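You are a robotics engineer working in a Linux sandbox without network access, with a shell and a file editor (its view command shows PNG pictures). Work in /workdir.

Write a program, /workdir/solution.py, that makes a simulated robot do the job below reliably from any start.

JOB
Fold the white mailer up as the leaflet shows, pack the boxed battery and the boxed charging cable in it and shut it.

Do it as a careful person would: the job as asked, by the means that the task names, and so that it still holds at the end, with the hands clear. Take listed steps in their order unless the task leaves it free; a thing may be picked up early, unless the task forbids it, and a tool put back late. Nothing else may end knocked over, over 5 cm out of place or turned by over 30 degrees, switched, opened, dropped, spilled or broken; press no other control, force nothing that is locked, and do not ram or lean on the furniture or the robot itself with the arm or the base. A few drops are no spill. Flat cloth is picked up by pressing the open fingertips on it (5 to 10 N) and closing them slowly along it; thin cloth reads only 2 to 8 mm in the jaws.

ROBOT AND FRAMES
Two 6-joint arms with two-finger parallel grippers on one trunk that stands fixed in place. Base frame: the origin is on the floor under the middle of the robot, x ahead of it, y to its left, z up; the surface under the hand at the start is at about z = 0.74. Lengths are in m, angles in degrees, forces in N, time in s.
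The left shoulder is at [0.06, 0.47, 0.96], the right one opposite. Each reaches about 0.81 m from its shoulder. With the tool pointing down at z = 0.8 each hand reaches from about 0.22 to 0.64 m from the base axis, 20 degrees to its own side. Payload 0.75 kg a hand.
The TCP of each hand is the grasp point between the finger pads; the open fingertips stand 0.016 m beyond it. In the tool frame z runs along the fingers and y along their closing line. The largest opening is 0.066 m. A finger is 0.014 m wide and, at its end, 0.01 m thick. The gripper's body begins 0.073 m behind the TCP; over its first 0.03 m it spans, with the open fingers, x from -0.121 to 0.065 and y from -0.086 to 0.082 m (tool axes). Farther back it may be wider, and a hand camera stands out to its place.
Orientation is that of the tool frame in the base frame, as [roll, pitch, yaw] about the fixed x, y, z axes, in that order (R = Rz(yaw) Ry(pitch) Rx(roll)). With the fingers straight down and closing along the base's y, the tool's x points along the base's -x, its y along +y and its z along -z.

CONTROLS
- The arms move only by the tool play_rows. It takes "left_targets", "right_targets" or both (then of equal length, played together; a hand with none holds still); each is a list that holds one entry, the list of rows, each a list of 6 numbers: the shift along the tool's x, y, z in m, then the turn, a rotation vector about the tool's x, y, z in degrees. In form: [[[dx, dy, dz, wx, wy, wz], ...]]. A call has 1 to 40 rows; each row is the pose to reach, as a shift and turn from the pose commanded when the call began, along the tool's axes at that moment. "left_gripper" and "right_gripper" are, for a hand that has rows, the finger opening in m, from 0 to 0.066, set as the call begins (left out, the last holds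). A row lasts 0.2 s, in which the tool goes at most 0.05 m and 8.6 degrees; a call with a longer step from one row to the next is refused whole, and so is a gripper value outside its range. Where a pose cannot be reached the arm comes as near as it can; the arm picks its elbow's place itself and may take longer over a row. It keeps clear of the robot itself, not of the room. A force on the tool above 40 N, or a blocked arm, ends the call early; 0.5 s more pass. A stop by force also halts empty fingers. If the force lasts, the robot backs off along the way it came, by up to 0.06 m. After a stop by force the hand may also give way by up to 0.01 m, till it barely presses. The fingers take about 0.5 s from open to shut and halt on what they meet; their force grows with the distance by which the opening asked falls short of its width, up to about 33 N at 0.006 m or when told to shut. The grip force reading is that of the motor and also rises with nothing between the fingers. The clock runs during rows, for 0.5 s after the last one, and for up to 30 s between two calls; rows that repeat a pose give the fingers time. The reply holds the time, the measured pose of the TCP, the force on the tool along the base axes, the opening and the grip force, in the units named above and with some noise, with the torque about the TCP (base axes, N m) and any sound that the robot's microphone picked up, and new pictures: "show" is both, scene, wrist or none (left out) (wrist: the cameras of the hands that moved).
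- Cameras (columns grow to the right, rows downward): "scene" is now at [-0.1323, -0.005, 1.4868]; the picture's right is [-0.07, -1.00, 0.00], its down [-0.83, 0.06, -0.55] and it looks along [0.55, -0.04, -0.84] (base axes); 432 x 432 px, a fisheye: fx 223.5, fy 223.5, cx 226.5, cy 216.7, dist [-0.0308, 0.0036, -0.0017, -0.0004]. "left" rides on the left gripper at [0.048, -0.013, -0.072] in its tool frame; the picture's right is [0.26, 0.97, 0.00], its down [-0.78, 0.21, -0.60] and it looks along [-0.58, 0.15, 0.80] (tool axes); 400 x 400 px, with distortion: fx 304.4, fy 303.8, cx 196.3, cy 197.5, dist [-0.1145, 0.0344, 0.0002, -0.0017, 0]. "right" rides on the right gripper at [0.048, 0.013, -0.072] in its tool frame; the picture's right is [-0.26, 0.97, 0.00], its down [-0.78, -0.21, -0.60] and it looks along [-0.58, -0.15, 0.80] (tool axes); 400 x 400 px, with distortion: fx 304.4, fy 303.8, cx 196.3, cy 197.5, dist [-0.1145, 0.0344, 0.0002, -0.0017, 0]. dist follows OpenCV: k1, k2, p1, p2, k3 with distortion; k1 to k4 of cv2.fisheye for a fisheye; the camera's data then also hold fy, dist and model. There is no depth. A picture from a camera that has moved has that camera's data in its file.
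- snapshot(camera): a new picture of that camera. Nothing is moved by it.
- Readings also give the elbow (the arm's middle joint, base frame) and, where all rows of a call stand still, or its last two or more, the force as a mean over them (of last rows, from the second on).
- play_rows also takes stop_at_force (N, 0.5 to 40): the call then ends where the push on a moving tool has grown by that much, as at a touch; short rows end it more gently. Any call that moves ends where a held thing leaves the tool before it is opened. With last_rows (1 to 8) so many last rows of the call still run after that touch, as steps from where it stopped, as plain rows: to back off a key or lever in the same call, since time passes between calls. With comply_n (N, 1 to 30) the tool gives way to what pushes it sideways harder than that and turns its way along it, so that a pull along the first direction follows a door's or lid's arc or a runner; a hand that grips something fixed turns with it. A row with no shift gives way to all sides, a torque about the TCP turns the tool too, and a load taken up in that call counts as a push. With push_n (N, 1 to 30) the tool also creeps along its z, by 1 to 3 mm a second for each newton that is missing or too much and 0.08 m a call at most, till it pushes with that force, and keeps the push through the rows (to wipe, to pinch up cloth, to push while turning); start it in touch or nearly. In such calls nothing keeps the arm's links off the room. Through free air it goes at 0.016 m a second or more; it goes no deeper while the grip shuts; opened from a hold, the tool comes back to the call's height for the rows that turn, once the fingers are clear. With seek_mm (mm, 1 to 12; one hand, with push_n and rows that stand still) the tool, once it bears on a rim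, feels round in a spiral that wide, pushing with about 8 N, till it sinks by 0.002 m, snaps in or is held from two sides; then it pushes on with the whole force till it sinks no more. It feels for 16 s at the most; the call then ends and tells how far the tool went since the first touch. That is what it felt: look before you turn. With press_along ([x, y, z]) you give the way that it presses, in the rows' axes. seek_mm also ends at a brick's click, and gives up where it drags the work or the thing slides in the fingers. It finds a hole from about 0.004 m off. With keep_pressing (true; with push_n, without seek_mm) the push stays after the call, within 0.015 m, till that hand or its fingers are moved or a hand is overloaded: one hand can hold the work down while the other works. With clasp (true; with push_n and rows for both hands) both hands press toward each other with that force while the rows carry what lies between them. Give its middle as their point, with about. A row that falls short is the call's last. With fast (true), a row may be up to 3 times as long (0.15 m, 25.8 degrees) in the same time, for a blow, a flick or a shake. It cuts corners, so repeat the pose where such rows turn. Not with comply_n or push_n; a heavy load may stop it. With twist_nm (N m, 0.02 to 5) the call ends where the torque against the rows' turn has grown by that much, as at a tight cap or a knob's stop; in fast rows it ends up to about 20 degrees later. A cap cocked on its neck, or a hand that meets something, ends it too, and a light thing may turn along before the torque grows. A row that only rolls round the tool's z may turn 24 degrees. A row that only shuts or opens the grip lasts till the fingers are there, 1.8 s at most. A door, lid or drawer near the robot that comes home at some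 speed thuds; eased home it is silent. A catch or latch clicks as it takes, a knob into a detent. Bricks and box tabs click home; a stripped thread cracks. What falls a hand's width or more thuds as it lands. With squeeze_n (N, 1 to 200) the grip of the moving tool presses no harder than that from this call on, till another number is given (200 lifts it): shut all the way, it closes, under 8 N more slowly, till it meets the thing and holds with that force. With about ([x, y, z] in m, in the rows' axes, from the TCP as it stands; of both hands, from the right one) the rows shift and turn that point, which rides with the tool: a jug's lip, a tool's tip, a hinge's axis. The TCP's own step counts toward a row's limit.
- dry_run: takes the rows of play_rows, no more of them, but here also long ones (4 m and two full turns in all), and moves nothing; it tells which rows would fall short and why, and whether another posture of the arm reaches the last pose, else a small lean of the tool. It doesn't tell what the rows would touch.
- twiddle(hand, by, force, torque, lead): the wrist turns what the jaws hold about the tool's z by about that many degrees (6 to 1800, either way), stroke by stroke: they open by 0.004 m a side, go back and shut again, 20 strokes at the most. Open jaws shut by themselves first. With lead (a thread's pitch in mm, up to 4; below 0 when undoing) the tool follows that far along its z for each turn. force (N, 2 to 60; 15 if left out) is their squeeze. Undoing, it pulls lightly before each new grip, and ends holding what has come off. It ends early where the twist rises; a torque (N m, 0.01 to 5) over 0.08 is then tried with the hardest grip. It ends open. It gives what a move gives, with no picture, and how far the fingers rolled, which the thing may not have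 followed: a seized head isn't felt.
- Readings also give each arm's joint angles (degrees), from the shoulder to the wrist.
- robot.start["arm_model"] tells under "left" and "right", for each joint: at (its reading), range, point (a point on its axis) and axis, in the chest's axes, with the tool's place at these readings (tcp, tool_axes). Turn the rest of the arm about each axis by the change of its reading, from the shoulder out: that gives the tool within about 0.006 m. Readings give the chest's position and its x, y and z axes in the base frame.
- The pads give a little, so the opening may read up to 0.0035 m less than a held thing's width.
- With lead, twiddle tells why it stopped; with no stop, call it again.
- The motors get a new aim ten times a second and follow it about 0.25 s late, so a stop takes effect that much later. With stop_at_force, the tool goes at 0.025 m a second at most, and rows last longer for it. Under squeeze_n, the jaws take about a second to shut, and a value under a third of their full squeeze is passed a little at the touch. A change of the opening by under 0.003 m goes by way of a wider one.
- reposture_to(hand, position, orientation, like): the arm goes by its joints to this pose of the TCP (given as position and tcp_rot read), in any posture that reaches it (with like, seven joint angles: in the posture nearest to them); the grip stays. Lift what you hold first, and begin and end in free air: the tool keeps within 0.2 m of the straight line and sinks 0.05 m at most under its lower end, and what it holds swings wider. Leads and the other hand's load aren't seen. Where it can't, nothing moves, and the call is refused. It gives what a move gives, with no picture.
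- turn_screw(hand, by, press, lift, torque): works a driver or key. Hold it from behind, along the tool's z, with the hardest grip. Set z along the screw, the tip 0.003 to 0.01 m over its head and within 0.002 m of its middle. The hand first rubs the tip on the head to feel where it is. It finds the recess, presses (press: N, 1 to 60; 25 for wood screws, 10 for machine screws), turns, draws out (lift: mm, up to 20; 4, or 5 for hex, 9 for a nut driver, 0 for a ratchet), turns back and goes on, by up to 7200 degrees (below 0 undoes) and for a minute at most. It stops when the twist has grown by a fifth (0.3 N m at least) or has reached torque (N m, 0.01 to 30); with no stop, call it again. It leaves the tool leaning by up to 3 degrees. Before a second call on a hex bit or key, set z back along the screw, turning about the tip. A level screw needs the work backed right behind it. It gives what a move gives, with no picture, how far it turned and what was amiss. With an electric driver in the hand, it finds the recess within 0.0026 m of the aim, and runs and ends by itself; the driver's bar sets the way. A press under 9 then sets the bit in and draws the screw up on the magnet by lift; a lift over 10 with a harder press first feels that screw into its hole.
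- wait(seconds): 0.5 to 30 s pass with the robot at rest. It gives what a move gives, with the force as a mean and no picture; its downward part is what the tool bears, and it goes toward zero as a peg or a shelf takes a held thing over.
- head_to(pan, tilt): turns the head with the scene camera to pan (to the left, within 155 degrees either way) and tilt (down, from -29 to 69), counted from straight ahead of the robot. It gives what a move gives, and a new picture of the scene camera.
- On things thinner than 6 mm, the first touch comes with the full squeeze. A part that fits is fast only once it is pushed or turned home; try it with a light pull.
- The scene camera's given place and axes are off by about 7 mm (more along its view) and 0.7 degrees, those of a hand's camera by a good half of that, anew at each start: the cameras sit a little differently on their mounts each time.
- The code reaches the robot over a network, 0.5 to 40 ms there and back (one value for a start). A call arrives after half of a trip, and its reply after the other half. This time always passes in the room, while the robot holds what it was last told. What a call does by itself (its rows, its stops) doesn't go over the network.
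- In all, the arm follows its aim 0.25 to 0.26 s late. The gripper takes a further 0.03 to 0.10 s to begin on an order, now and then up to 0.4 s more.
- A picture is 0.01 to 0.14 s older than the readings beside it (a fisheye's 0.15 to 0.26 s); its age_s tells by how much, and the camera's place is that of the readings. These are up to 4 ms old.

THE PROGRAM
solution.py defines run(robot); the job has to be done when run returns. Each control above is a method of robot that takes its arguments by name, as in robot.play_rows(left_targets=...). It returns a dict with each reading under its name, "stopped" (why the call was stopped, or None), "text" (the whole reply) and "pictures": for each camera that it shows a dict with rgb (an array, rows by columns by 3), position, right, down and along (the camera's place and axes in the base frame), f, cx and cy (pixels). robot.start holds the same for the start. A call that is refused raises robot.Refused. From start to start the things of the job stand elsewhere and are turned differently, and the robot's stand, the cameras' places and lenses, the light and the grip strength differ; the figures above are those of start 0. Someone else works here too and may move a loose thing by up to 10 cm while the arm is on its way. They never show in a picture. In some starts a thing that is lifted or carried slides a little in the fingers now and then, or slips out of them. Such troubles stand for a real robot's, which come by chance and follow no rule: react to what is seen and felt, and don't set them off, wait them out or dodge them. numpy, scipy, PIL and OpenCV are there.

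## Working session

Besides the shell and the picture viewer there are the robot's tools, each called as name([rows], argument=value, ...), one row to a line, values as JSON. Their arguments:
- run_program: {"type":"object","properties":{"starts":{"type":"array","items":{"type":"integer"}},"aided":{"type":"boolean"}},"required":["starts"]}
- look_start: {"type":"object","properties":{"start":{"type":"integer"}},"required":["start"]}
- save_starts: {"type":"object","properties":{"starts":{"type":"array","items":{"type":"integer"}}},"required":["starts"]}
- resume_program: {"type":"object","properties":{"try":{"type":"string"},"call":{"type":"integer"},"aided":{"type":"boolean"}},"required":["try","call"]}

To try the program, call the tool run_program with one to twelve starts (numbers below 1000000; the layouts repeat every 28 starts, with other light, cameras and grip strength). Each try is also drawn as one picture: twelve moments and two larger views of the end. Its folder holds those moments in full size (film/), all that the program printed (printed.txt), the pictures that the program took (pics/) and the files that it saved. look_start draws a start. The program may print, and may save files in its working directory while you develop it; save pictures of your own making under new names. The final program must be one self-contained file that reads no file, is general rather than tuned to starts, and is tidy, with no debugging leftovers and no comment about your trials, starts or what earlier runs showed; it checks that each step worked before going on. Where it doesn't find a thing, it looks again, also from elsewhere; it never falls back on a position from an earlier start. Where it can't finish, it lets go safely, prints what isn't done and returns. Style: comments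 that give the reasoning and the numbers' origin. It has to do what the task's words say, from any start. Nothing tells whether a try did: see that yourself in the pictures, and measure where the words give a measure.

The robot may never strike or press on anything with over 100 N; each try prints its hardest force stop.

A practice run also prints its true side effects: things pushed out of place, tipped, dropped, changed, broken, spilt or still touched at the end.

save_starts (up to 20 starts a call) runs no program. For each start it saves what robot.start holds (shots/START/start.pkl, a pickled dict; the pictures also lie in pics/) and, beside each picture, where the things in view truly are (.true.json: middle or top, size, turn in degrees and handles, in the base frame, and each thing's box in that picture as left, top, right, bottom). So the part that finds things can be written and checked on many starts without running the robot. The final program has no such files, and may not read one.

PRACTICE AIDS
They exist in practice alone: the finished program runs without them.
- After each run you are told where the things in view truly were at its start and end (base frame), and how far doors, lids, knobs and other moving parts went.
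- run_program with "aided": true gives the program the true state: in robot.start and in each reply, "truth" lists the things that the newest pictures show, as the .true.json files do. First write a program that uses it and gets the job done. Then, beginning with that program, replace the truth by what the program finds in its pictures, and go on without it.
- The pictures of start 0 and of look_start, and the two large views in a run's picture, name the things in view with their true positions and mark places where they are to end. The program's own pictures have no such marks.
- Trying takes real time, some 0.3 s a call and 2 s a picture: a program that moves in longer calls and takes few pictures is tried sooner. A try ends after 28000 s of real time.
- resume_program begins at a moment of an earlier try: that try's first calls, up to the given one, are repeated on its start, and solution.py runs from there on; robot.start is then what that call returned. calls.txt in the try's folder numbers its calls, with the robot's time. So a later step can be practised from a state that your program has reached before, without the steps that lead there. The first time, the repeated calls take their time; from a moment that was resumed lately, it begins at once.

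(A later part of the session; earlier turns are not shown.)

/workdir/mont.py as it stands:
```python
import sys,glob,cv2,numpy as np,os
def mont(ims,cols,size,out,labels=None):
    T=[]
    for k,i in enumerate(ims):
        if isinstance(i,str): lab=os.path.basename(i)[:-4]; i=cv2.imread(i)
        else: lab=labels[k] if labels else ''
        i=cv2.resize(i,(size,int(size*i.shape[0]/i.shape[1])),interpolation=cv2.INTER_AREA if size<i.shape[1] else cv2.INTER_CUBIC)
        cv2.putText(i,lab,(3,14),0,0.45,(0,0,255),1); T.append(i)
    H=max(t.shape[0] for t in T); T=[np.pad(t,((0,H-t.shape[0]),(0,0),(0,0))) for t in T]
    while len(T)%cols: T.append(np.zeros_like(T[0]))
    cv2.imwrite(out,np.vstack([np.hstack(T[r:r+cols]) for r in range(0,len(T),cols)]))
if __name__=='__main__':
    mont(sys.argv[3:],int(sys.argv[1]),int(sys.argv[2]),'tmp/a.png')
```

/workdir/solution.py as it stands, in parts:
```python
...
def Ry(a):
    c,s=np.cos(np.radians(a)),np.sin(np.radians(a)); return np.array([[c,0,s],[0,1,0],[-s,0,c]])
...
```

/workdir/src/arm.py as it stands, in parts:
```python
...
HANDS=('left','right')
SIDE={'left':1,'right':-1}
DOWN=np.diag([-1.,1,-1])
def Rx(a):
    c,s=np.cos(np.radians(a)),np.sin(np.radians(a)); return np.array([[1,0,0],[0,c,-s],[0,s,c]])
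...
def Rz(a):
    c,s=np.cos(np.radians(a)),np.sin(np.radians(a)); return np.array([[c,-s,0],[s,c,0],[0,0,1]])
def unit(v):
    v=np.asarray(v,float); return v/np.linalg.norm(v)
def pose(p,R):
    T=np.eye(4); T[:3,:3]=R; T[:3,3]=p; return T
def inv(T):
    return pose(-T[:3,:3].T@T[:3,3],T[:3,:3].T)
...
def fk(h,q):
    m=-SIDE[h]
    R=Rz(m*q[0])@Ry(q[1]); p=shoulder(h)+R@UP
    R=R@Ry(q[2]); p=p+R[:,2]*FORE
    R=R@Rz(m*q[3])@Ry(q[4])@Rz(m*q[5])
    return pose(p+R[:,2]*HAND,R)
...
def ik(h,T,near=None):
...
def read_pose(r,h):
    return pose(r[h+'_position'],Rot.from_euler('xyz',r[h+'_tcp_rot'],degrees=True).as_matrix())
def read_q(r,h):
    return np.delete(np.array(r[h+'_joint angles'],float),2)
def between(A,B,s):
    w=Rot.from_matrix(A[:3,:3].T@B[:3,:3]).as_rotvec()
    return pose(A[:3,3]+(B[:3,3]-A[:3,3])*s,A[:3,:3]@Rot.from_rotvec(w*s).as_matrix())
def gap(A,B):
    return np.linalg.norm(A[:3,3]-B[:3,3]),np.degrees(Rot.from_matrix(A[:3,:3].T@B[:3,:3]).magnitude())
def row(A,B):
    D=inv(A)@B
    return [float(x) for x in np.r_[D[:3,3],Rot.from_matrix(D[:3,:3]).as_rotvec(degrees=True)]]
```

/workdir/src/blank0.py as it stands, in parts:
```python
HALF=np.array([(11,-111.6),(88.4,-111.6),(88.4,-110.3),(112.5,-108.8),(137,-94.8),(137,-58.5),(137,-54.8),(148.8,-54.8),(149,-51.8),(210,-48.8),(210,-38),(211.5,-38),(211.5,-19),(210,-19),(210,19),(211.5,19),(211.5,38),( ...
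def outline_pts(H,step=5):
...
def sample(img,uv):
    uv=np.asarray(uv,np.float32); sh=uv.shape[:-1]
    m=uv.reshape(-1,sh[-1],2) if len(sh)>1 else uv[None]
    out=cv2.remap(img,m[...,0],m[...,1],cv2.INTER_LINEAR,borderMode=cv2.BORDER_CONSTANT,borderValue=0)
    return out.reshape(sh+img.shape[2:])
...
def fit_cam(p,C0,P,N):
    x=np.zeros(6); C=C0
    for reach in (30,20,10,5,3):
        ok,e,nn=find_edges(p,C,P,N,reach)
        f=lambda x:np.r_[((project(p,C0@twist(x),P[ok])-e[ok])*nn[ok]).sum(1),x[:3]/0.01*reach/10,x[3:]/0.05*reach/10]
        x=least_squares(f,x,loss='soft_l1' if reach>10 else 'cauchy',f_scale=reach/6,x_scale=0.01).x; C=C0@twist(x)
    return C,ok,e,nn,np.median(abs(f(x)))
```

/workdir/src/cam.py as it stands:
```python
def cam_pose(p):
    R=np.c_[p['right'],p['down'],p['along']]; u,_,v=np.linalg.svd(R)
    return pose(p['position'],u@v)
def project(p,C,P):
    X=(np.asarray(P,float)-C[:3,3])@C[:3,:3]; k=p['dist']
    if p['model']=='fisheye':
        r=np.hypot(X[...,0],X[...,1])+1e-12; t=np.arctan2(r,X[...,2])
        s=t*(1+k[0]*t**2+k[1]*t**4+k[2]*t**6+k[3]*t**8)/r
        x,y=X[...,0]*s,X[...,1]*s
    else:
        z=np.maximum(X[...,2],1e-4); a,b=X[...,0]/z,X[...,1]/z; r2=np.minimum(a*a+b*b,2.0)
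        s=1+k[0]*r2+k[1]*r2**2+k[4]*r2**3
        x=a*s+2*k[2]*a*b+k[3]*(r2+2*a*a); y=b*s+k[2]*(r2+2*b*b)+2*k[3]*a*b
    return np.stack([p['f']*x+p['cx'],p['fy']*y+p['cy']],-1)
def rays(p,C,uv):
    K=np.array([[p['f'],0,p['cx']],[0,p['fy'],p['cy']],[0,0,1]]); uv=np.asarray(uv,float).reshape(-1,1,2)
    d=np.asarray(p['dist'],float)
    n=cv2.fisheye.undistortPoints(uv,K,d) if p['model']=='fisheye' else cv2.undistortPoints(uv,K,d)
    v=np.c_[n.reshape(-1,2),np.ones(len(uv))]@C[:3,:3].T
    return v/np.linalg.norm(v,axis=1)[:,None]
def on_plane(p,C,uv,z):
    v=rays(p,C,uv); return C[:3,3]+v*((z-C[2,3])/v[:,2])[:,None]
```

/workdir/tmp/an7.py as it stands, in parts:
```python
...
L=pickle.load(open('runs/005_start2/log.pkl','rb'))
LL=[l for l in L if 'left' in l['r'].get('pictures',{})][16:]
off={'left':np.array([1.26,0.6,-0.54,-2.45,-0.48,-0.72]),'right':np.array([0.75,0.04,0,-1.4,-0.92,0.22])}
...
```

```bash
cd /workdir; cat > src/mot.py <<'EOF'
TIP=pose([0,0,0.017],np.eye(3))
STIFF=np.array([80,130,220,20,50,10.])*np.pi/180
def droop(q):
    s=np.sin(np.radians(q[1]+11.3))
    return np.array([0.0,0.72+1.1*s,0.38,0,0,0]),np.array([0.19,0.8+0.55*s,0.47,0.27,0.24,0.25])
def jac(h,q):
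    p=(fk(h,q)@TIP)[:3,3]
    return np.array([(fk(h,q+0.01*e)@TIP)[:3,3]-p for e in np.eye(6)]).T/np.radians(0.01)
def cam_in_tool(h):
    m=SIDE[h]
    return pose([0.048,-0.013*m,-0.072],Rz(90-14.8*m)@Rx(-36.55)@np.eye(3)) if 0 else pose([0.048,-0.013*m,-0.072],Rz(90-14.8*m)@Rx(-36.55))
def okq(q,m=0): return q is not None and q[2]>18+m and q[1]<68 and 12+m<q[4]<123-m and abs(q[5])<170-m and abs(q[3])<150
class Unreachable(Exception): pass
class Arm:
    def __init__(s,h):
        s.h=h; s.offs=np.zeros(6); s.mount=np.zeros(6); s.bias=np.zeros(6); s.push=np.zeros(3); s.grip=0.066
    def aim(s): return fk(s.h,s.q+s.offs)@TIP
    def joints(s,T,near=None):
        q=ik(s.h,T@inv(TIP),s.q+s.offs if near is None else near)
        return None if q is None else q-s.offs
class Rig:
    def __init__(s,robot):
        s.robot=robot; s.arm={h:Arm(h) for h in HANDS}; s.r=robot.start; s.n=0; s.heard=[]
    def call(s,name,**kw):
        s.r=getattr(s.robot,name)(**kw); s.n+=1
        LOG.append(dict(n=s.n,name=name,r=s.r,arm={h:dict(a.__dict__) for h,a in s.arm.items()}))
        extra=[l for l in s.r['text'].split('\n') if not l.startswith(('left_','right_','time','chest','head','taken')) and 'joints allow' not in l]
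        if extra or s.r['stopped']: say('call',s.n,s.r['stopped'],extra)
        if 'left_position' in s.r: s.last=s.r
        return s.r
    def read(s,h):
        return ik(h,read_pose(s.last,h),read_q(s.last,h))
    def tip(s,h): return fk(h,s.read(h)+s.arm[h].offs)@TIP
    def sync(s,h,p,R=DOWN):
        s.call('reposture_to',hand=h,position=[float(x) for x in p],orientation=[float(x) for x in Rot.from_matrix(R).as_euler('xyz',degrees=True)])
        a=s.arm[h]; a.cmd=pose(p,R); a.q=s.read(h); a.qe=a.q; a.bias=np.zeros(6); a.push=np.zeros(3)
        sag,fr=droop(a.q); a.lag=np.clip((ik(h,a.cmd,a.q)+sag-a.q)/fr,-1,1)
    def play(s,qs,hold=1,grip={},push={},**kw):
        m=max(len(v) for v in qs.values()); n=m+hold
        for i0 in range(0,n,40):
            args={}
            for h,path in qs.items():
                a=s.arm[h]; rows=[]; prev=a.cmd
                for i in range(i0,min(n,i0+40)):
                    q=path[min(i,len(path)-1)]
                    if h in push:
                        F=np.array(push[h],float); a.push=F if F.ndim==1 else F[min(i,len(F)-1)]
                    a.bias=a.bias*np.exp(-np.abs(q-a.q)/2.0); a.q=q
                    qe=q+a.bias+(jac(h,q).T@a.push/STIFF if a.push.any() else 0)
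                    a.lag=np.clip(a.lag+(qe-a.qe)/0.1,-1,1); a.qe=qe
                    sag,fr=droop(q); T=fk(h,qe-sag+fr*a.lag)
                    d,w=gap(prev,T)
                    if d>0.048 or w>8.4: T=between(prev,T,min(0.048/d,8.4/max(w,1e-6)))
                    rows.append(row(a.cmd,T)); prev=T
                a.cmd=T; args[h+'_targets']=[rows]
                if h in grip and i0==0: args[h+'_gripper']=a.grip=grip[h]
            k=dict(kw)
            if i0+40<n: k.pop('show',None)
            s.call('play_rows',**args,**k)
        return s.r
    def swing(s,tg,**kw):
        tg={h:(T if T.ndim==1 else s.arm[h].joints(T)) for h,T in tg.items()}
        n=1
        for h,q in tg.items():
            if not okq(q): raise Unreachable((h,q))
            q0=s.arm[h].q; P=[fk(h,q0+(q-q0)*t) for t in np.linspace(0,1,11)]
            g=np.array([gap(a,b) for a,b in zip(P,P[1:])]).max(0)*10
            n=max(n,int(np.ceil(max(g[0]/0.035,g[1]/7))))
        t=np.r_[np.arange(1,n+1)/(n+0.3),1]
        kw.setdefault('push',{h:[0,0,0] for h in tg})
        return s.play({h:[s.arm[h].q+(q-s.arm[h].q)*x for x in t] for h,q in tg.items()},**kw)
    def move(s,tg,v=0.015,w=6,push={},**kw):
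        tg={h:([T] if isinstance(T,np.ndarray) and T.ndim==2 else list(T)) for h,T in tg.items()}
        at={h:s.arm[h].aim() for h in tg}; qs={h:[] for h in tg}; Fs={h:[] for h in push}
        F0={h:s.arm[h].push for h in push}
        for k in range(max(len(x) for x in tg.values())):
            to={h:x[min(k,len(x)-1)] for h,x in tg.items()}
            g=np.array([gap(at[h],to[h]) for h in tg]).max(0); n=int(max(1,np.ceil(g[0]/v-0.01),np.ceil(g[1]/w-0.01)))
            for h in tg:
                for i in range(n):
                    q=s.arm[h].joints(between(at[h],to[h],(i+1)/n),qs[h][-1] if qs[h] else None)
                    if not okq(q): raise Unreachable((h,k,i,q))
                    qs[h].append(q)
                if h in push:
                    F=np.array(push[h],float); F=F if F.ndim==1 else F[min(k,len(F)-1)]
                    Fs[h]+=[F if np.ndim(push[h])==1 else F0[h]+(F-F0[h])*(i+1)/n for i in range(n)]; F0[h]=F
            at=to
        return s.play(qs,push=Fs,**kw)
    def settle(s,*hands,tol=0.001,tries=3):
        for _ in range(tries):
            off=[h for h in hands if gap(s.tip(h),s.arm[h].aim())[0]>tol]
            if not off: break
            for h in off:
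                a=s.arm[h]; e=a.q-s.read(h); a.bias=a.bias+np.where(abs(e)>0.06,e,0)*0.8
            s.play({h:[s.arm[h].q] for h in off},hold=0)
    def camera(s,h,r=None,offs=None,mount=None):
        r=r or s.r; a=s.arm[h]
        q=ik(h,read_pose(r,h),read_q(r,h))
        return hand_camera(h,q,a.offs,a.mount)
def hand_camera(h,q,offs,mount):
    return fk(h,q+offs)@cam_in_tool(h)@twist(mount)
def twist(x): return pose(x[:3],Rot.from_rotvec(x[3:6]).as_matrix())
def cam_look(h,eye,at,roll):
    z=unit(np.array(at)-eye); x=unit(np.cross(z,[0.01,0.02,1])); y=np.cross(z,x)
    return pose(eye,np.c_[x,y,z]@Rz(roll)@Rx(-7))@inv(cam_in_tool(h))@TIP
EOF
sed -i 's/return pose(\[0.048,-0.013\*m,-0.072\],Rz(90-14.8\*m)@Rx(-36.55)@np.eye(3)) if 0 else pose/return pose/; s/Rz(90-14.8\*m)@Rx(-36.55)/Rz(90-14.8*m)@Rx(-36.55)/' src/mot.py
cat > src/dev.py <<'EOF'
import os,copy
LOG=[]; OUT=[]
def say(*a):
    np.set_printoptions(precision=1,suppress=True,linewidth=200)
    OUT.append(' '.join(str(x) for x in a)); open('out.txt','a').write(OUT[-1]+'\n')
def ckpt(job,name):
    rb=job.rig.robot; job.rig.robot=None
    pickle.dump(job,open(f'ck_{name}.pkl','wb')) if 0 else pickle.dump(flat(job),open(f'ck_{name}.pkl','wb'))
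    job.rig.robot=rb; say('CKPT',name,'call',job.rig.n)
def flat(o):
    if type(o).__name__ in CLS: return ('@obj',type(o).__name__,flat(o.__dict__))
    if isinstance(o,dict): return {k:flat(v) for k,v in o.items()}
    if isinstance(o,list): return [flat(v) for v in o]
    return o
CLS=('Job','Rig','Arm','Mailer','Eyes','View')
def unflat(o):
    if isinstance(o,tuple) and len(o)==3 and isinstance(o[0],str) and o[0]=='@obj':
        x=object.__new__(globals()[o[1]]); x.__dict__.update(unflat(o[2])); return x
    if isinstance(o,dict): return {k:unflat(v) for k,v in o.items()}
    if isinstance(o,list): return [unflat(v) for v in o]
    return o
def restore(robot,path):
    job=unflat(pickle.load(open(path,'rb'))); job.rig.robot=robot
    say('restored',path,'t',job.rig.last['time_s'],robot.start.get('time_s'))
    return job
def dump(): pickle.dump(LOG,open('log.pkl','wb'))
TRUTH={}
def truth(job,show=True):
    r=job.rig.call('snapshot',camera='scene')
    t={x['name'].replace('white mailer ',''):x for x in r.get('truth',[])}; TRUTH.update(t)
    short=lambda n:''.join(w[0] for w in n.split())
    m=t.get('white mailer',{})
    if show: say('  T',job.rig.n,m.get('centre'),m.get('yaw'),m.get('tilt'),' '.join(f"{short(n)}={x['now']:.0f}" for n,x in sorted(t.items()) if 'now' in x and (abs(x['now'])>0.6)))
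    return t
EOF
cat > src/cal.py <<'EOF'
TABLE=0.74; CARD=0.0016
def box_pose(x): return pose([x[0],x[1],TABLE+CARD/2],Rz(x[2]))
def find_blank(p,C):
    res=0.004; X,Y=np.meshgrid(np.arange(0.0,0.85,res),np.arange(-0.55,0.55,res),indexing='ij')
    im=sample(p['rgb'].astype(np.float32),project(p,C,np.stack([X,Y,X*0+TABLE],-1)))+1
    ratio=im[...,2]/im[...,0]; core=(X>0.25)&(X<0.55)&(abs(Y)<0.35)
    lit=im[...,0]>0.55*np.percentile(im[core][:,0],70)
    wood,white=np.percentile(ratio[core&lit],[25,85])
    score=(np.clip((ratio-(wood+white)/2)/(white-wood)*3,-1,1)*lit*(ratio<white+0.2)).astype(np.float32)
    best=(-1,)
    for yaw in np.arange(-180,180,3):
        n=72; O=np.r_[HALF,HALF[::-1]*[-1,1]]/1000@Rz(yaw)[:2,:2].T
        mid=Rz(yaw)[:2,:2]@[0,0.06]
        t=np.zeros((2*n+1,2*n+1),np.uint8); cv2.fillPoly(t,[np.round(((O-mid)[:,::-1]/res+n)*16).astype(np.int32)],1,shift=4)
        ring=cv2.dilate(t,np.ones((11,11)))-t; rim=t-cv2.erode(t,np.ones((11,11)))
        k=(rim/rim.sum()+0.5*t/t.sum()-1.5*ring/ring.sum()).astype(np.float32)/3
        m=cv2.filter2D(score,-1,k,borderType=cv2.BORDER_CONSTANT); i=np.unravel_index(m.argmax(),m.shape)
        if m[i]>best[0]: best=(m[i],np.array([X[i]-mid[0],Y[i]-mid[1],yaw]))
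    return best
PARK={h:pose([0.30,0.40*SIDE[h],1.0],DOWN) for h in HANDS}
def survey_views(h,B,n=6):
    rng=np.random.default_rng(3); cand=[]
    while len(cand)<60:
        at=(B@[rng.uniform(-0.1,0.03)*SIDE[h],rng.uniform(-0.02,0.12),0,1])[:3]
        eye=at+[rng.uniform(-0.15,0.15),rng.uniform(-0.17,0.17),rng.uniform(0.2,0.33)]
        T=cam_look(h,eye,at,rng.uniform(0,360)); q=ik(h,T@inv(TIP))
        if okq(q,6) and T[2,3]>0.85 and T[2,2]<-0.55 and 0.25<T[0,3]<0.5 and abs(q[3])<60 and eye[0]>0.22: cand.append(q)
    cand=np.array(cand); pick=[cand[0]]; w=np.array([3,2,2,2,2,1])
    while len(pick)<n: pick.append(cand[np.argmax(np.min([np.linalg.norm((cand-p)*w,axis=1) for p in pick],0))])
    return sorted(pick,key=lambda q:q[5])
class Job:
    def __init__(s,robot): s.rig=Rig(robot)
    def calibrate(s):
        g=s.rig; P,N=outline_pts(HALF)
        for h in HANDS: g.sync(h,PARK[h][:3,3])
        sp=g.call('head_to',pan=0,tilt=56)['pictures']['scene']
        sc,x0=find_blank(sp,cam_pose(sp)); say('blank',round(sc,2),x0*[1000,1000,1])
        B=box_pose(x0); shots=[]
        for h in HANDS:
            for q in survey_views(h,B):
                r=g.swing({h:q},hold=1,show='wrist'); p=r['pictures'][h]; qr=g.read(h)
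                C,ok,e,nn,res=fit_cam(p,inv(B)@g.camera(h),P,N)
                if res<0.5 and ok.sum()>50: shots.append((h,qr,p,P[ok],e[ok],nn[ok]))
                else: say('bad view',h,res,ok.sum())
            g.swing({h:PARK[h]})
        U=np.r_[np.ones(6),np.ones(3)*0.001,np.ones(3)*np.radians(1)]; sig=np.r_[np.ones(6)*1.5,3,3,5,0.4,0.4,0.4]
        def f(x):
            Bi=inv(box_pose(x0+x[24:]*[0.001,0.001,1])); out=[x[:24]/np.r_[sig,sig]*1.5]
            for h,q,p,Pk,e,nn in shots:
                y=x[:24].reshape(2,12)[HANDS.index(h)]*U
                out.append(((project(p,Bi@hand_camera(h,q,y[:6],y[6:]),Pk)-e)*nn).sum(1))
            return np.concatenate(out)
        o=least_squares(f,np.zeros(27),loss='soft_l1',f_scale=0.7)
        for i,h in enumerate(HANDS):
            y=o.x[12*i:12*i+12]; g.arm[h].offs=y[:6]; g.arm[h].mount=(y*U)[6:]; say(h,y)
        s.box=x0+o.x[24:]*[0.001,0.001,1]; s.B=box_pose(s.box)
        say('box',s.box*[1000,1000,1],'res',np.median(abs(o.fun)).round(2))
EOF
cat > src/e4.py <<'EOF'
def run(robot):
    try:
        J=Job(robot); J.calibrate(); truth(J); ckpt(J,'cal')
    finally: dump()
EOF
cat > b.sh <<'EOF'
#!/bin/bash
cd /workdir; cat src/arm.py src/dev.py src/cam.py src/blank0.py src/mot.py src/cal.py "$@" > solution.py; python3 -m py_compile solution.py
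EOF
chmod +x b.sh; ./b.sh src/e4.py; cat > tmp/t.py <<'EOF'
exec(open('solution.py').read())
import json,time
print(cam_in_tool('left').round(3),cam_in_tool('right').round(3))
for i in range(20):
    s=pickle.load(open(f'shots/{i}/start.pkl','rb')); p=s['pictures']['scene']
    m=[t for t in json.load(open(f'shots/{i}/pics/000_scene.true.json'))['things'] if t['name']=='white mailer'][0]
    sc,x=find_blank(p,cam_pose(p)); print(i,round(sc,2),((x-np.r_[m['centre'][:2],m['yaw']])*[1000,1000,1]).round(),end='; ')
t=time.time(); print(np.round(survey_views('left',box_pose(x))),time.time()-t)
EOF
python3 tmp/t.py
```

```text
[[ 0.255 -0.777 -0.576  0.048]
 [ 0.967  0.205  0.152 -0.013]
 [ 0.    -0.596  0.803 -0.072]
 [ 0.     0.     0.     1.   ]] [[-0.255 -0.777 -0.576  0.048]
 [ 0.967 -0.205 -0.152  0.013]
 [ 0.    -0.596  0.803 -0.072]
 [ 0.     0.     0.     1.   ]]
0 0.77 [19.  5.  0.]; 1 0.62 [15.  3. -1.]; 2 0.81 [ 4. -3.  1.]; 3 0.79 [11.  0. -1.]; 4 0.66 [12.  5.  0.]; 5 0.72 [-3.  1.  0.]; 6 0.77 [ 5.  0. -1.]; 7 0.82 [18. 13.  0.]; 8 0.75 [ 7. 13. -1.]; 9 0.78 [-4.  8.  1.]; 10 0.88 [-7. 10.  0.]; 11 0.76 [13.  4.  0.]; 12 0.69 [ 7. 17. -2.]; 13 0.81 [ 9.  3. -1.]; 14 0.79 [10. 13.  1.]; 15 0.79 [11.  1.  0.]; 16 0.71 [-6. 10.  0.]; 17 0.81 [-6.  5.  0.]; 18 0.84 [21. 10.  0.]; 19 0.78 [14. 17.  0.]; [[  38.   19.   98.   17.   37. -149.]
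 [  54.   47.   52.   -7.   90. -103.]
 [  72.   14.  119.  -60.   39.  -14.]
 [  48.    6.  122.   55.   34.    2.]
 [  66.   59.   31.  -12.   86.  162.]
 [  28.   26.   95.   44.   47.  163.]] 0.056534767150878906
```

```bash
cd /workdir; cat > src/util.py <<'EOF'
def tool(az,el,roll=0):
    """Fingers point to azimuth az (box frame), el below level; roll 0: jaws close in the upright plane."""
    return Rz(az)@Ry(90+el)@Rz(90+roll)
def at(J,p,R,finger=0):
    """Tip pose in the world; p in mm, box frame, z above the table. finger: offset of the working tip along tool y."""
    return pose([J.box[0],J.box[1],TABLE],Rz(J.box[2]))@pose(np.array(p,float)/1000,R)@pose([0,-finger/1000,0],np.eye(3))
def where(J,h,finger=0):
    return (inv(at(J,[0,0,0],np.eye(3)))@J.rig.tip(h)@[0,finger/1000,0,1])[:3]*1000
def vec(J,F): return Rz(J.box[2])@np.array(F,float)
EOF
cat > src/e4.py <<'EOF'
def run(robot):
    try:
        J=Job(robot); J.calibrate(); truth(J); ckpt(J,'cal')
        say(os.listdir('/workdir')[:3])
    finally: dump()
EOF
./b.sh src/util.py src/e4.py;  cat > tmp/t.py <<'EOF'
exec(open('solution.py').read())
np.set_printoptions(precision=1,suppress=True,linewidth=200)
class J: box=[0.365,0.01,-100]
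print(tool(0,45).round(2))
for r in (0,180):
  for p in ([-225,0,0],[-90,0,40],[-50,0,20]): print(r,p,ik('left',at(J,p,tool(0,45,r))@inv(TIP)))
for r in (0,90,180,270): print(ik('right',at(J,[30,0,0],tool(170,55,r))@inv(TIP)))
EOF
python3 tmp/t.py
```

```text
[[-0.   0.7  0.7]
 [ 1.   0.   0. ]
 [-0.   0.7 -0.7]]
0 [-225, 0, 0] [ 13.3  38.9 112.   66.4  50.4 129. ]
0 [-90, 0, 40] [ 32.4  35.8 105.6  70.6  43.9 146.2]
0 [-50, 0, 20] [ 37.3  40.7 100.7  73.5  40.9 147.6]
180 [-225, 0, 0] [ 13.3  38.9 112.   66.4  50.4 -51. ]
180 [-90, 0, 40] [ 32.4  35.8 105.6  70.6  43.9 -33.8]
180 [-50, 0, 20] [ 37.3  40.7 100.7  73.5  40.9 -32.4]
[ 52.4  39.3 102.7  67.   10.9   8.7]
[ 52.4  39.3 102.7  67.   10.9  98.7]
[  52.4   39.3  102.7   67.    10.9 -171.3]
[ 52.4  39.3 102.7  67.   10.9 -81.3]
```

run_program(starts=[2], aided=true)

```text
start 2: the program ran to its end; ended at 71 s after 18 calls; force stops 0; side effects: none; picture: runs/006_start2/film.png
truly, at the start (base frame, m): white mailer middle [0.365, 0.01, 0.741], turned -100.0 degrees; boxed battery middle [0.45, -0.31, 0.748], turned -30.0 degrees; white mailer inside top [0.369, 0.009, 0.742], turned -100.0 degrees; boxed charging cable middle [0.344, 0.289, 0.749], turned 66.0 degrees; white mailer left front ear middle [0.304, 0.134, 0.741], turned to -0.0 degrees (shut 90.0, open 0.0); white mailer left outer wall middle [0.385, 0.128, 0.741], turned to -0.0 degrees (shut 90.0, open 0.0); white mailer left wall top middle [0.391, 0.159, 0.741], turned to 0.0 degrees (shut 90.0, open 0.0); white mailer left inner wall middle [0.396, 0.189, 0.741], turned to 0.0 degrees (shut 90.0, open 0.0); white mailer front wall middle [0.284, 0.024, 0.741], turned to 0.0 degrees (shut 90.0, open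 0.0); white mailer left back ear middle [0.464, 0.107, 0.741], turned to 0.0 degrees (shut 90.0, open 0.0); white mailer back wall middle [0.447, -0.004, 0.741], turned to -0.0 degrees (shut 90.0, open 0.0); white mailer left lid wing middle [0.546, 0.085, 0.741], turned to 0.0 degrees (shut 90.0, open 0.0); white mailer right front ear middle [0.267, -0.087, 0.741], turned to -0.0 degrees (shut 90.0, open 0.0); white mailer right outer wall middle [0.345, -0.108, 0.741], turned to -0.0 degrees (shut 90.0, open 0.0); white mailer right inner wall middle [0.335, -0.17, 0.741], turned to 0.0 degrees (shut 90.0, open 0.0); white mailer right wall top middle [0.34, -0.139, 0.741], turned to 0.0 degrees (shut 90.0, open 0.0)
truly, at the end (base frame, m): white mailer middle [0.365, 0.01, 0.741], turned -100.0 degrees; boxed battery middle [0.45, -0.31, 0.748], turned -30.0 degrees; white mailer inside top [0.369, 0.009, 0.742], turned -100.0 degrees; boxed charging cable middle [0.344, 0.289, 0.749], turned 66.0 degrees; replacement screen middle [0.355, -0.483, 0.754], turned -90.0 degrees; purple phone middle [0.355, -0.575, 0.757], turned -90.0 degrees; phone board middle [0.435, -0.575, 0.746], turned -90.0 degrees; pressure plate middle [0.515, -0.483, 0.757], turned -90.0 degrees; folded blue t-shirt middle [0.455, 0.596, 0.769], turned -89.0 degrees; folded blue t-shirt middle [0.461, 0.588, 0.749], turned -91.0 degrees; white mailer right inner wall middle [0.335, -0.17, 0.741], turned to 0.0 degrees (shut 90.0, open 0.0); white mailer left inner wall middle [0.396, 0.189, 0.741], turned to 0.0 degrees (shut 90.0, open 0.0); bed pad middle [0.355, -0.667, 0.755], turned -90.0 degrees; foam pad middle [0.515, -0.575, 0.755], turned -90.0 degrees; white mailer left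 wall top middle [0.391, 0.159, 0.741], turned to 0.0 degrees (shut 90.0, open 0.0); white mailer right wall top middle [0.34, -0.139, 0.741], turned to 0.0 degrees (shut 90.0, open 0.0)
truly, parts that move: white mailer left front ear turns from 90 (shut) to 0 (open) degrees: -0 at the start, -0 to -0 on the way, -0 at the end; white mailer left outer wall turns from 90 (shut) to 0 (open) degrees: -0 at the start, -0 to -0 on the way, -0 at the end; white mailer left wall top turns from 90 (shut) to 0 (open) degrees: 0 at the start, 0 to 0 on the way, 0 at the end; white mailer left inner wall turns from 90 (shut) to 0 (open) degrees: 0 at the start, 0 to 0 on the way, 0 at the end; white mailer front wall turns from 90 (shut) to 0 (open) degrees: 0 at the start, 0 to 0 on the way, 0 at the end; white mailer left back ear turns from 90 (shut) to 0 (open) degrees: 0 at the start, 0 to 0 on the way, 0 at the end; white mailer back wall turns from 90 (shut) to 0 (open) degrees: -0 at the start, -0 to -0 on the way, -0 at the end; white mailer left lid wing turns from 90 (shut) to 0 (open) degrees: 0 at the start, 0 to 0 on the way, 0 at the end
```

```bash
cd /workdir; d=$(ls -d runs/* | tail -1); echo $d; cat $d/out.txt; tail -2 $d/calls.txt
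```

```text
runs/006_start2
blank 0.83 [364.7   7.4 -99. ]
left [ 1.1  0.6 -0.7 -2.5 -0.4 -0.8  0.8 -0.4 -6.5 -0.4 -0.1 -0.1]
right [ 0.7  0.4 -0.2 -1.4 -1.   0.2 -1.9  1.7 -3.5  0.1 -0.3 -0.1]
box [367.   10.4 -99.8] res 0.31
  T 18 [0.365, 0.01, 0.741] -100.0 0 
CKPT cal call 18
['src', 'NOTES.md', 'shots']
17 69.9 s play_rows
18 71.0 s snapshot
```

```bash
cd /workdir; cat > src/e5.py <<'EOF'
def run(robot):
    try:
        J=restore(robot,'/workdir/runs/006_start2/ck_cal.pkl'); g=J.rig
        RH=tool(170,75,0); RL=tool(0,45,180); w=0.04; fo=-w/2*1000-0.5
        say('lower finger z',(RL@[0,fo,0])[2])
        if (RL@[0,fo,0])[2]>0: fo=-fo
        g.swing({'right':at(J,[60,0,60],RH),'left':at(J,[-230,0,60],RL,fo)},grip={'right':0,'left':w})
        g.move({'right':at(J,[60,0,8],RH),'left':at(J,[-230,0,8],RL,fo)})
        say('before',where(J,'right'),where(J,'left',fo)); g.settle('left','right')
        say('settled',where(J,'right'),where(J,'left',fo))
        g.move({'right':at(J,[60,0,0],RH),'left':at(J,[-230,0,0],RL,fo)},v=0.003)
        say('down',where(J,'right'),where(J,'left',fo))
        g.move({'right':at(J,[60,0,0],RH),'left':at(J,[-230,0,0],RL,fo)},push={'right':[0,0,-8],'left':[0,0,-1.5]},hold=2,show='wrist')
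        say('press',where(J,'right'),where(J,'left',fo),g.r['right_wrist_force'],g.r['left_wrist_force'])
        for x in (-220,-210,-200,-190,-180):
            g.move({'left':at(J,[x,0,0],RL,fo)},v=0.005,show='wrist' if x in(-200,-180) else 'none')
            say(x,where(J,'left',fo)); truth(J)
        for p in ([-175,0,10],[-165,0,25]):
            g.move({'left':at(J,p,RL,fo)},v=0.005,push={'left':[0,0,0]},show='wrist')
            say(p,where(J,'left',fo)); truth(J)
        ckpt(J,'lift')
    finally: dump()
EOF
./b.sh src/util.py src/e5.py; cat > last.sh <<'EOF'
#!/bin/bash
cd /workdir; d=$(ls -d runs/* | tail -1); echo $d; tail -${2:-80} $d/out.txt | cut -c1-260; tail -8 $d/printed.txt | cut -c1-300
n=$(ls $d/pics/*.png 2>/dev/null| grep -v "/000_" | grep -E "${1:-left|right}" | wc -l)
[ $n -gt 0 ] && python3 mont.py ${3:-5} ${4:-320} $(ls $d/pics/*.png | grep -v "/000_" | grep -E "${1:-left|right}" | tail -${5:-15})
EOF
chmod +x last.sh
```

```text
(no output)
```

resume_program(try="runs/006_start2", call=18, aided=true)

```text
start 2: the program ran to its end; ended at 90 s after 21 calls; force stops 1, the hardest at 48 N; side effects: spares box is still touched; picture: runs/007_start2/film.png
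truly, at the start (base frame, m): white mailer middle [0.365, 0.01, 0.741], turned -100.0 degrees; boxed battery middle [0.45, -0.31, 0.748], turned -30.0 degrees; white mailer inside top [0.369, 0.009, 0.742], turned -100.0 degrees; boxed charging cable middle [0.344, 0.289, 0.749], turned 66.0 degrees; white mailer left front ear middle [0.304, 0.134, 0.741], turned to -0.0 degrees (shut 90.0, open 0.0); white mailer left outer wall middle [0.385, 0.128, 0.741], turned to -0.0 degrees (shut 90.0, open 0.0); white mailer left wall top middle [0.391, 0.159, 0.741], turned to 0.0 degrees (shut 90.0, open 0.0); white mailer left inner wall middle [0.396, 0.189, 0.741], turned to 0.0 degrees (shut 90.0, open 0.0); white mailer front wall middle [0.284, 0.024, 0.741], turned to 0.0 degrees (shut 90.0, open 0.0); white mailer left back ear middle [0.464, 0.107, 0.741], turned to 0.0 degrees (shut 90.0, open 0.0); white mailer back wall middle [0.447, -0.004, 0.741], turned to -0.0 degrees (shut 90.0, open 0.0); white mailer left lid wing middle [0.546, 0.085, 0.741], turned to 0.0 degrees (shut 90.0, open 0.0); white mailer right front ear middle [0.267, -0.087, 0.741], turned to -0.0 degrees (shut 90.0, open 0.0); white mailer right outer wall middle [0.345, -0.108, 0.741], turned to -0.0 degrees (shut 90.0, open 0.0); white mailer right inner wall middle [0.335, -0.17, 0.741], turned to 0.0 degrees (shut 90.0, open 0.0); white mailer right wall top middle [0.34, -0.139, 0.741], turned to 0.0 degrees (shut 90.0, open 0.0)
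truly, at the end (base frame, m): white mailer middle [0.367, 0.012, 0.741], turned -100.0 degrees; boxed battery middle [0.45, -0.31, 0.748], turned -30.0 degrees; white mailer inside top [0.371, 0.011, 0.742], turned -100.0 degrees; boxed charging cable middle [0.344, 0.289, 0.749], turned 66.0 degrees; white mailer right outer wall middle [0.346, -0.107, 0.741], turned to 0.0 degrees (shut 90.0, open 0.0); white mailer left inner wall middle [0.398, 0.191, 0.741], turned to -0.0 degrees (shut 90.0, open 0.0); white mailer left wall top middle [0.392, 0.161, 0.741], turned to -0.0 degrees (shut 90.0, open 0.0); white mailer right wall top middle [0.341, -0.137, 0.741], turned to -0.0 degrees (shut 90.0, open 0.0); white mailer left outer wall middle [0.387, 0.13, 0.741], turned to 0.0 degrees (shut 90.0, open 0.0); white mailer right front ear middle [0.268, -0.085, 0.741], turned to 0.0 degrees (shut 90.0, open 0.0); white mailer right back ear middle [0.427, -0.112, 0.741], turned to 0.0 degrees (shut 90.0, open 0.0); white mailer front wall middle [0.286, 0.026, 0.741], turned to 0.0 degrees (shut 90.0, open 0.0); white mailer back wall middle [0.448, -0.002, 0.741], turned to 0.0 degrees (shut 90.0, open 0.0); white mailer right inner wall middle [0.336, -0.168, 0.741], turned to -0.0 degrees (shut 90.0, open 0.0); white mailer left back ear middle [0.465, 0.108, 0.741], turned to 0.0 degrees (shut 90.0, open 0.0); white mailer left front ear middle [0.306, 0.136, 0.741], turned to -0.0 degrees (shut 90.0, open 0.0)
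truly, parts that move: white mailer left front ear turns from 90 (shut) to 0 (open) degrees: -0 at the start, -0 to -0 on the way, -0 at the end; white mailer left outer wall turns from 90 (shut) to 0 (open) degrees: -0 at the start, -0 to 0.2 on the way, 0 at the end; white mailer left wall top turns from 90 (shut) to 0 (open) degrees: 0 at the start, 0 to 0 on the way, -0 at the end; white mailer left inner wall turns from 90 (shut) to 0 (open) degrees: 0 at the start, 0 to 0 on the way, -0 at the end; white mailer front wall turns from 90 (shut) to 0 (open) degrees: 0 at the start, 0 to 0 on the way, 0 at the end; white mailer left back ear turns from 90 (shut) to 0 (open) degrees: 0 at the start, 0 to 0 on the way, 0 at the end; white mailer back wall turns from 90 (shut) to 0 (open) degrees: -0 at the start, -0 to -0 on the way, 0 at the end; white mailer left lid wing turns from 90 (shut) to 0 (open) degrees: 0 at the start, 0 to 0 on the way, 0 at the end
```

```bash
cd /workdir; ./last.sh
```

```text
runs/007_start2
restored /workdir/runs/006_start2/ck_cal.pkl t 69.9 71.0
lower finger z 14.495689014324226
before [59.6 -1.2  9. ] [-231.9    2.7    9.5]
settled [61.7  0.3  6.2] [-230.6    0.3    6.6]
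down [60.6 -0.1  1.8] [-230.8    1.8    4.5]
press [60.8 -0.3  0.5] [-230.9    1.8    4.3] [-1.8, -0.8, 17.4] [-3.7, 4.0, 17.2]
-220 [-230.8    2.3    4. ]
  T 27 [0.366, 0.011, 0.741] -100.0 0 
call 28 stopped in row 2 (left hand): the force on the tool passed its limit at 48 N (the readings are from after the stop); the commanded pose is now the measured one ['stops so far: 1, the hardest at 48 N', 'stopped in row 2 (left hand): the force on the too
-210 [-229.9    2.2    5.1]
  T 29 [0.366, 0.011, 0.741] -100.0 0 
call 30 None ['stops so far: 1, the hardest at 48 N']
-200 [-222.1    2.5    4.9]
  T 31 [0.366, 0.011, 0.741] -100.0 0 
call 32 None ['stops so far: 1, the hardest at 48 N']
-190 [-212.1    1.     4.7]
  T 33 [0.366, 0.012, 0.741] -100.0 0 
call 34 None ['stops so far: 1, the hardest at 48 N']
-180 [-204.3    0.9    5.5]
  T 35 [0.366, 0.012, 0.741] -100.0 0 
call 36 None ['stops so far: 1, the hardest at 48 N']
[-175, 0, 10] [-195.3    5.2   24. ]
  T 37 [0.367, 0.012, 0.741] -100.0 0 
call 38 None ['stops so far: 1, the hardest at 48 N']
[-165, 0, 25] [-185.7    4.8   38.4]
  T 39 [0.367, 0.012, 0.741] -100.0 0 
CKPT lift call 39
```

View /workdir/tmp/a.png

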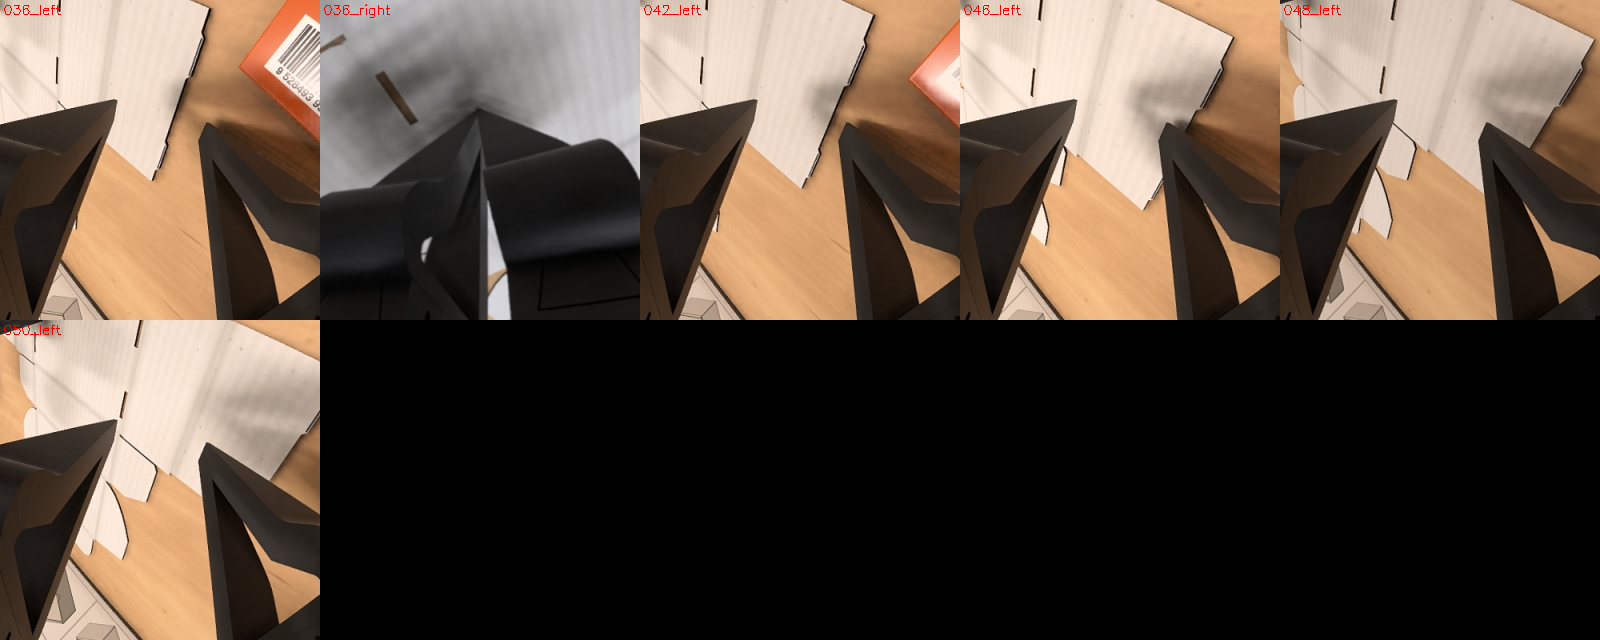

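```bash
cd /workdir; python3 - <<'EOF'
s=open('src/mot.py').read()
s=s.replace("""        if 'left_position' in s.r: s.last=s.r
""","""        if 'left_position' in s.r: s.last=s.r
        if s.r['stopped']: raise RuntimeError('stopped')
""").replace("'head','taken')","'head','taken','stops so far')")
open('src/mot.py','w').write(s)
EOF
cat > src/e6.py <<'EOF'
def run(robot):
    try:
        J=restore(robot,'/workdir/runs/006_start2/ck_cal.pkl'); g=J.rig; h='left'
        for w,az,el,roll in [(0.04,0,90,180),(0.04,0,80,180),(0.04,0,68,180),(0.04,0,55,180),(0.04,0,45,180),(0.04,0,37,180),(0,0,45,180),(0,0,60,180),(0,0,90,180),(0,0,70,90),(0,0,55,90),(0,0,40,90),(0,0,30,90)]:
            R=tool(az,el,roll); fo=w/2*1000
            if (R@[0,fo,0])[2]>0: fo=-fo
            p=np.array([-195,95,0.])
            try:
                g.swing({h:at(J,p+[0,0,40],R,fo)},grip={h:w})
            except Unreachable as e: say('unreach',e); continue
            g.move({h:at(J,p+[0,0,14],R,fo)})
            zs=[];fs=[]
            for z in (10,7,4,1,-2,-5,-8):
                g.move({h:at(J,p+[0,0,z],R,fo)},v=0.003,hold=1,show='wrist' if z==-5 else 'none'); zs.append(where(J,h,fo)[2]); fs.append(g.r[h+'_wrist_force'][2])
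            say(w,el,roll,np.array(zs),np.array(fs),where(J,h,fo)[:2])
            g.move({h:at(J,p+[0,0,40],R,fo)})
    finally: dump()
EOF
./b.sh src/util.py src/e6.py
```

```text
(no output)
```

resume_program(try="runs/006_start2", call=18)

```text
start 2: the program crashed; ended at 204 s after 119 calls; force stops 1, the hardest at 40 N; side effects: none; picture: runs/008_start2/film.png
truly, at the start (base frame, m): white mailer middle [0.365, 0.01, 0.741], turned -100.0 degrees; boxed battery middle [0.45, -0.31, 0.748], turned -30.0 degrees; white mailer inside top [0.369, 0.009, 0.742], turned -100.0 degrees; boxed charging cable middle [0.344, 0.289, 0.749], turned 66.0 degrees; white mailer left front ear middle [0.304, 0.134, 0.741], turned to -0.0 degrees (shut 90.0, open 0.0); white mailer left outer wall middle [0.385, 0.128, 0.741], turned to -0.0 degrees (shut 90.0, open 0.0); white mailer left wall top middle [0.391, 0.159, 0.741], turned to 0.0 degrees (shut 90.0, open 0.0); white mailer left inner wall middle [0.396, 0.189, 0.741], turned to 0.0 degrees (shut 90.0, open 0.0); white mailer front wall middle [0.284, 0.024, 0.741], turned to 0.0 degrees (shut 90.0, open 0.0); white mailer left back ear middle [0.464, 0.107, 0.741], turned to 0.0 degrees (shut 90.0, open 0.0); white mailer back wall middle [0.447, -0.004, 0.741], turned to -0.0 degrees (shut 90.0, open 0.0); white mailer left lid wing middle [0.546, 0.085, 0.741], turned to 0.0 degrees (shut 90.0, open 0.0); white mailer right front ear middle [0.267, -0.087, 0.741], turned to -0.0 degrees (shut 90.0, open 0.0); white mailer right outer wall middle [0.345, -0.108, 0.741], turned to -0.0 degrees (shut 90.0, open 0.0); white mailer right inner wall middle [0.335, -0.17, 0.741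], turned to 0.0 degrees (shut 90.0, open 0.0); white mailer right wall top middle [0.34, -0.139, 0.741], turned to 0.0 degrees (shut 90.0, open 0.0)
truly, at the end (base frame, m): white mailer middle [0.365, 0.01, 0.741], turned -100.0 degrees; boxed battery middle [0.45, -0.31, 0.748], turned -30.0 degrees; white mailer inside top [0.369, 0.009, 0.742], turned -100.0 degrees; boxed charging cable middle [0.344, 0.289, 0.749], turned 66.0 degrees; white mailer left back ear middle [0.464, 0.107, 0.741], turned to 0.0 degrees (shut 90.0, open 0.0); white mailer left inner wall middle [0.396, 0.189, 0.741], turned to 0.0 degrees (shut 90.0, open 0.0); white mailer left wall top middle [0.391, 0.159, 0.741], turned to 0.0 degrees (shut 90.0, open 0.0); white mailer left lid wing middle [0.546, 0.085, 0.741], turned to 0.0 degrees (shut 90.0, open 0.0); white mailer left outer wall middle [0.385, 0.128, 0.741], turned to -0.0 degrees (shut 90.0, open 0.0); white mailer left front ear middle [0.304, 0.134, 0.741], turned to -0.0 degrees (shut 90.0, open 0.0); white mailer back wall middle [0.447, -0.004, 0.741], turned to -0.0 degrees (shut 90.0, open 0.0); white mailer lid middle [0.527, -0.017, 0.741], turned to -0.0 degrees (shut 90.0, open 0.0); white mailer tuck flap middle [0.604, -0.03, 0.741], turned to -0.0 degrees (shut 90.0, open 0.0); replacement screen middle [0.355, -0.483, 0.754], turned -90.0 degrees; white mailer front wall middle [0.284, 0.024, 0.741], turned to 0.0 degrees (shut 90.0, open 0.0); purple phone middle [0.355, -0.575, 0.757], turned -90.0 degrees
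truly, parts that move: white mailer left front ear turns from 90 (shut) to 0 (open) degrees: -0 at the start, -0 to -0 on the way, -0 at the end; white mailer left outer wall turns from 90 (shut) to 0 (open) degrees: -0 at the start, -0 to -0 on the way, -0 at the end; white mailer left wall top turns from 90 (shut) to 0 (open) degrees: 0 at the start, 0 to 0 on the way, 0 at the end; white mailer left inner wall turns from 90 (shut) to 0 (open) degrees: 0 at the start, 0 to 0 on the way, 0 at the end; white mailer front wall turns from 90 (shut) to 0 (open) degrees: 0 at the start, 0 to 0 on the way, 0 at the end; white mailer left back ear turns from 90 (shut) to 0 (open) degrees: 0 at the start, 0 to 0 on the way, 0 at the end; white mailer back wall turns from 90 (shut) to 0 (open) degrees: -0 at the start, -0 to -0 on the way, -0 at the end; white mailer left lid wing turns from 90 (shut) to 0 (open) degrees: 0 at the start, 0 to 0 on the way, 0 at the end
Traceback (most recent call last):
  File "solution.py", line 335, in run
    g.move({h:at(J,p+[0,0,z],R,fo)},v=0.003,hold=1,show='wrist' if z==-5 else 'none'); zs.append(where(J,h,fo)[2]); fs.append(g.r[h+'_wrist_force'][2])
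    ~~~~~~^^^^^^^^^^^^^^^^^^^^^^^^^^^^^^^^^^^^^^^^^^^^^^^^^^^^^^^^^^^^^^^^^^^^^^^^^^^
  File "solution.py", line 238, in move
    return s.play(qs,push=Fs,**kw)
           ~~~~~~^^^^^^^^^^^^^^^^^
  File "solution.py", line 209, in play
    s.call('play_rows',**args,**k)
    ~~~~~~^^^^^^^^^^^^^^^^^^^^^^^^
  File "solution.py", line 179, in call
    if s.r['stopped']: raise RuntimeError('stopped')
                       ^^^^^^^^^^^^^^^^^^^^^^^^^^^^^
RuntimeError: stopped
```

```bash
cd /workdir; ./last.sh
```

```text
runs/008_start2
restored /workdir/runs/006_start2/ck_cal.pkl t 69.9 71.0
0.04 90 180 [ 9.4  7.   4.   0.5 -2.5 -2.5 -2.6] [ 4.4  5.   4.7  4.3  5.9  9.7 14.3] [-193.8   92.6]
0.04 80 180 [ 7.7  5.1  2.9 -0.1 -0.8 -0.9 -1. ] [ 4.9  5.   5.1  4.8  8.2 11.7 17.8] [-196.5   93.5]
0.04 68 180 [10.4  6.6  3.   1.1  1.1  1.   1.1] [ 6.   4.2  4.9  7.9 10.5 15.5 20.3] [-196.6   94.1]
0.04 55 180 [9.8 8.9 5.7 3.6 3.5 3.  2.8] [ 5.6  5.9  5.7  5.9  9.6 15.5 19. ] [-196.4   98.5]
0.04 45 180 [11.9  8.8  5.   4.6  4.4  4.3  4. ] [ 7.5  6.6  6.8 10.6 13.2 17.6 23.1] [-196.1   98.2]
0.04 37 180 [10.8  8.8  6.   5.8  5.4  5.2  5. ] [ 7.   6.2  8.8 10.8 15.2 19.1 22.2] [-196.4   98.2]
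0 45 180 [11.6  8.9  5.5  3.9  3.8  3.7  3.6] [ 6.1  7.5  6.4 11.  13.7 16.5 21.1] [-194.3   97.2]
0 60 180 [11.6  8.8  5.9  3.2  2.   1.9  1.8] [ 5.8  6.1  6.8  4.7  7.9 12.6 15.5] [-193.    97.3]
0 90 180 [10.7  7.2  4.4  0.7 -2.5 -2.5 -2.6] [ 4.5  5.5  5.2  5.5  5.8  9.1 14.5] [-195.5   93.9]
0 70 90 [10.3  6.6  4.1 -0.1 -0.2 -0.3 -0.3] [ 5.5  6.5  5.7  5.4  6.1 10.  15.1] [-195.1   96.9]
0 55 90 [11.2  9.   6.5  2.8  1.6  1.6  1.5] [ 6.4  6.5  6.1  6.7  9.4 13.3 16.5] [-196.1   98. ]
call 137 stopped in row 2 (left hand): the force on the tool passed its limit at 40 N (the readings are from after the stop); the commanded pose is now the measured one ['stopped in row 2 (left hand): the force on the tool passed its limit at 40 N (the reading
           ~~~~~~^^^^^^^^^^^^^^^^^
  File "solution.py", line 209, in play
    s.call('play_rows',**args,**k)
    ~~~~~~^^^^^^^^^^^^^^^^^^^^^^^^
  File "solution.py", line 179, in call
    if s.r['stopped']: raise RuntimeError('stopped')
                       ^^^^^^^^^^^^^^^^^^^^^^^^^^^^^
RuntimeError: stopped
```

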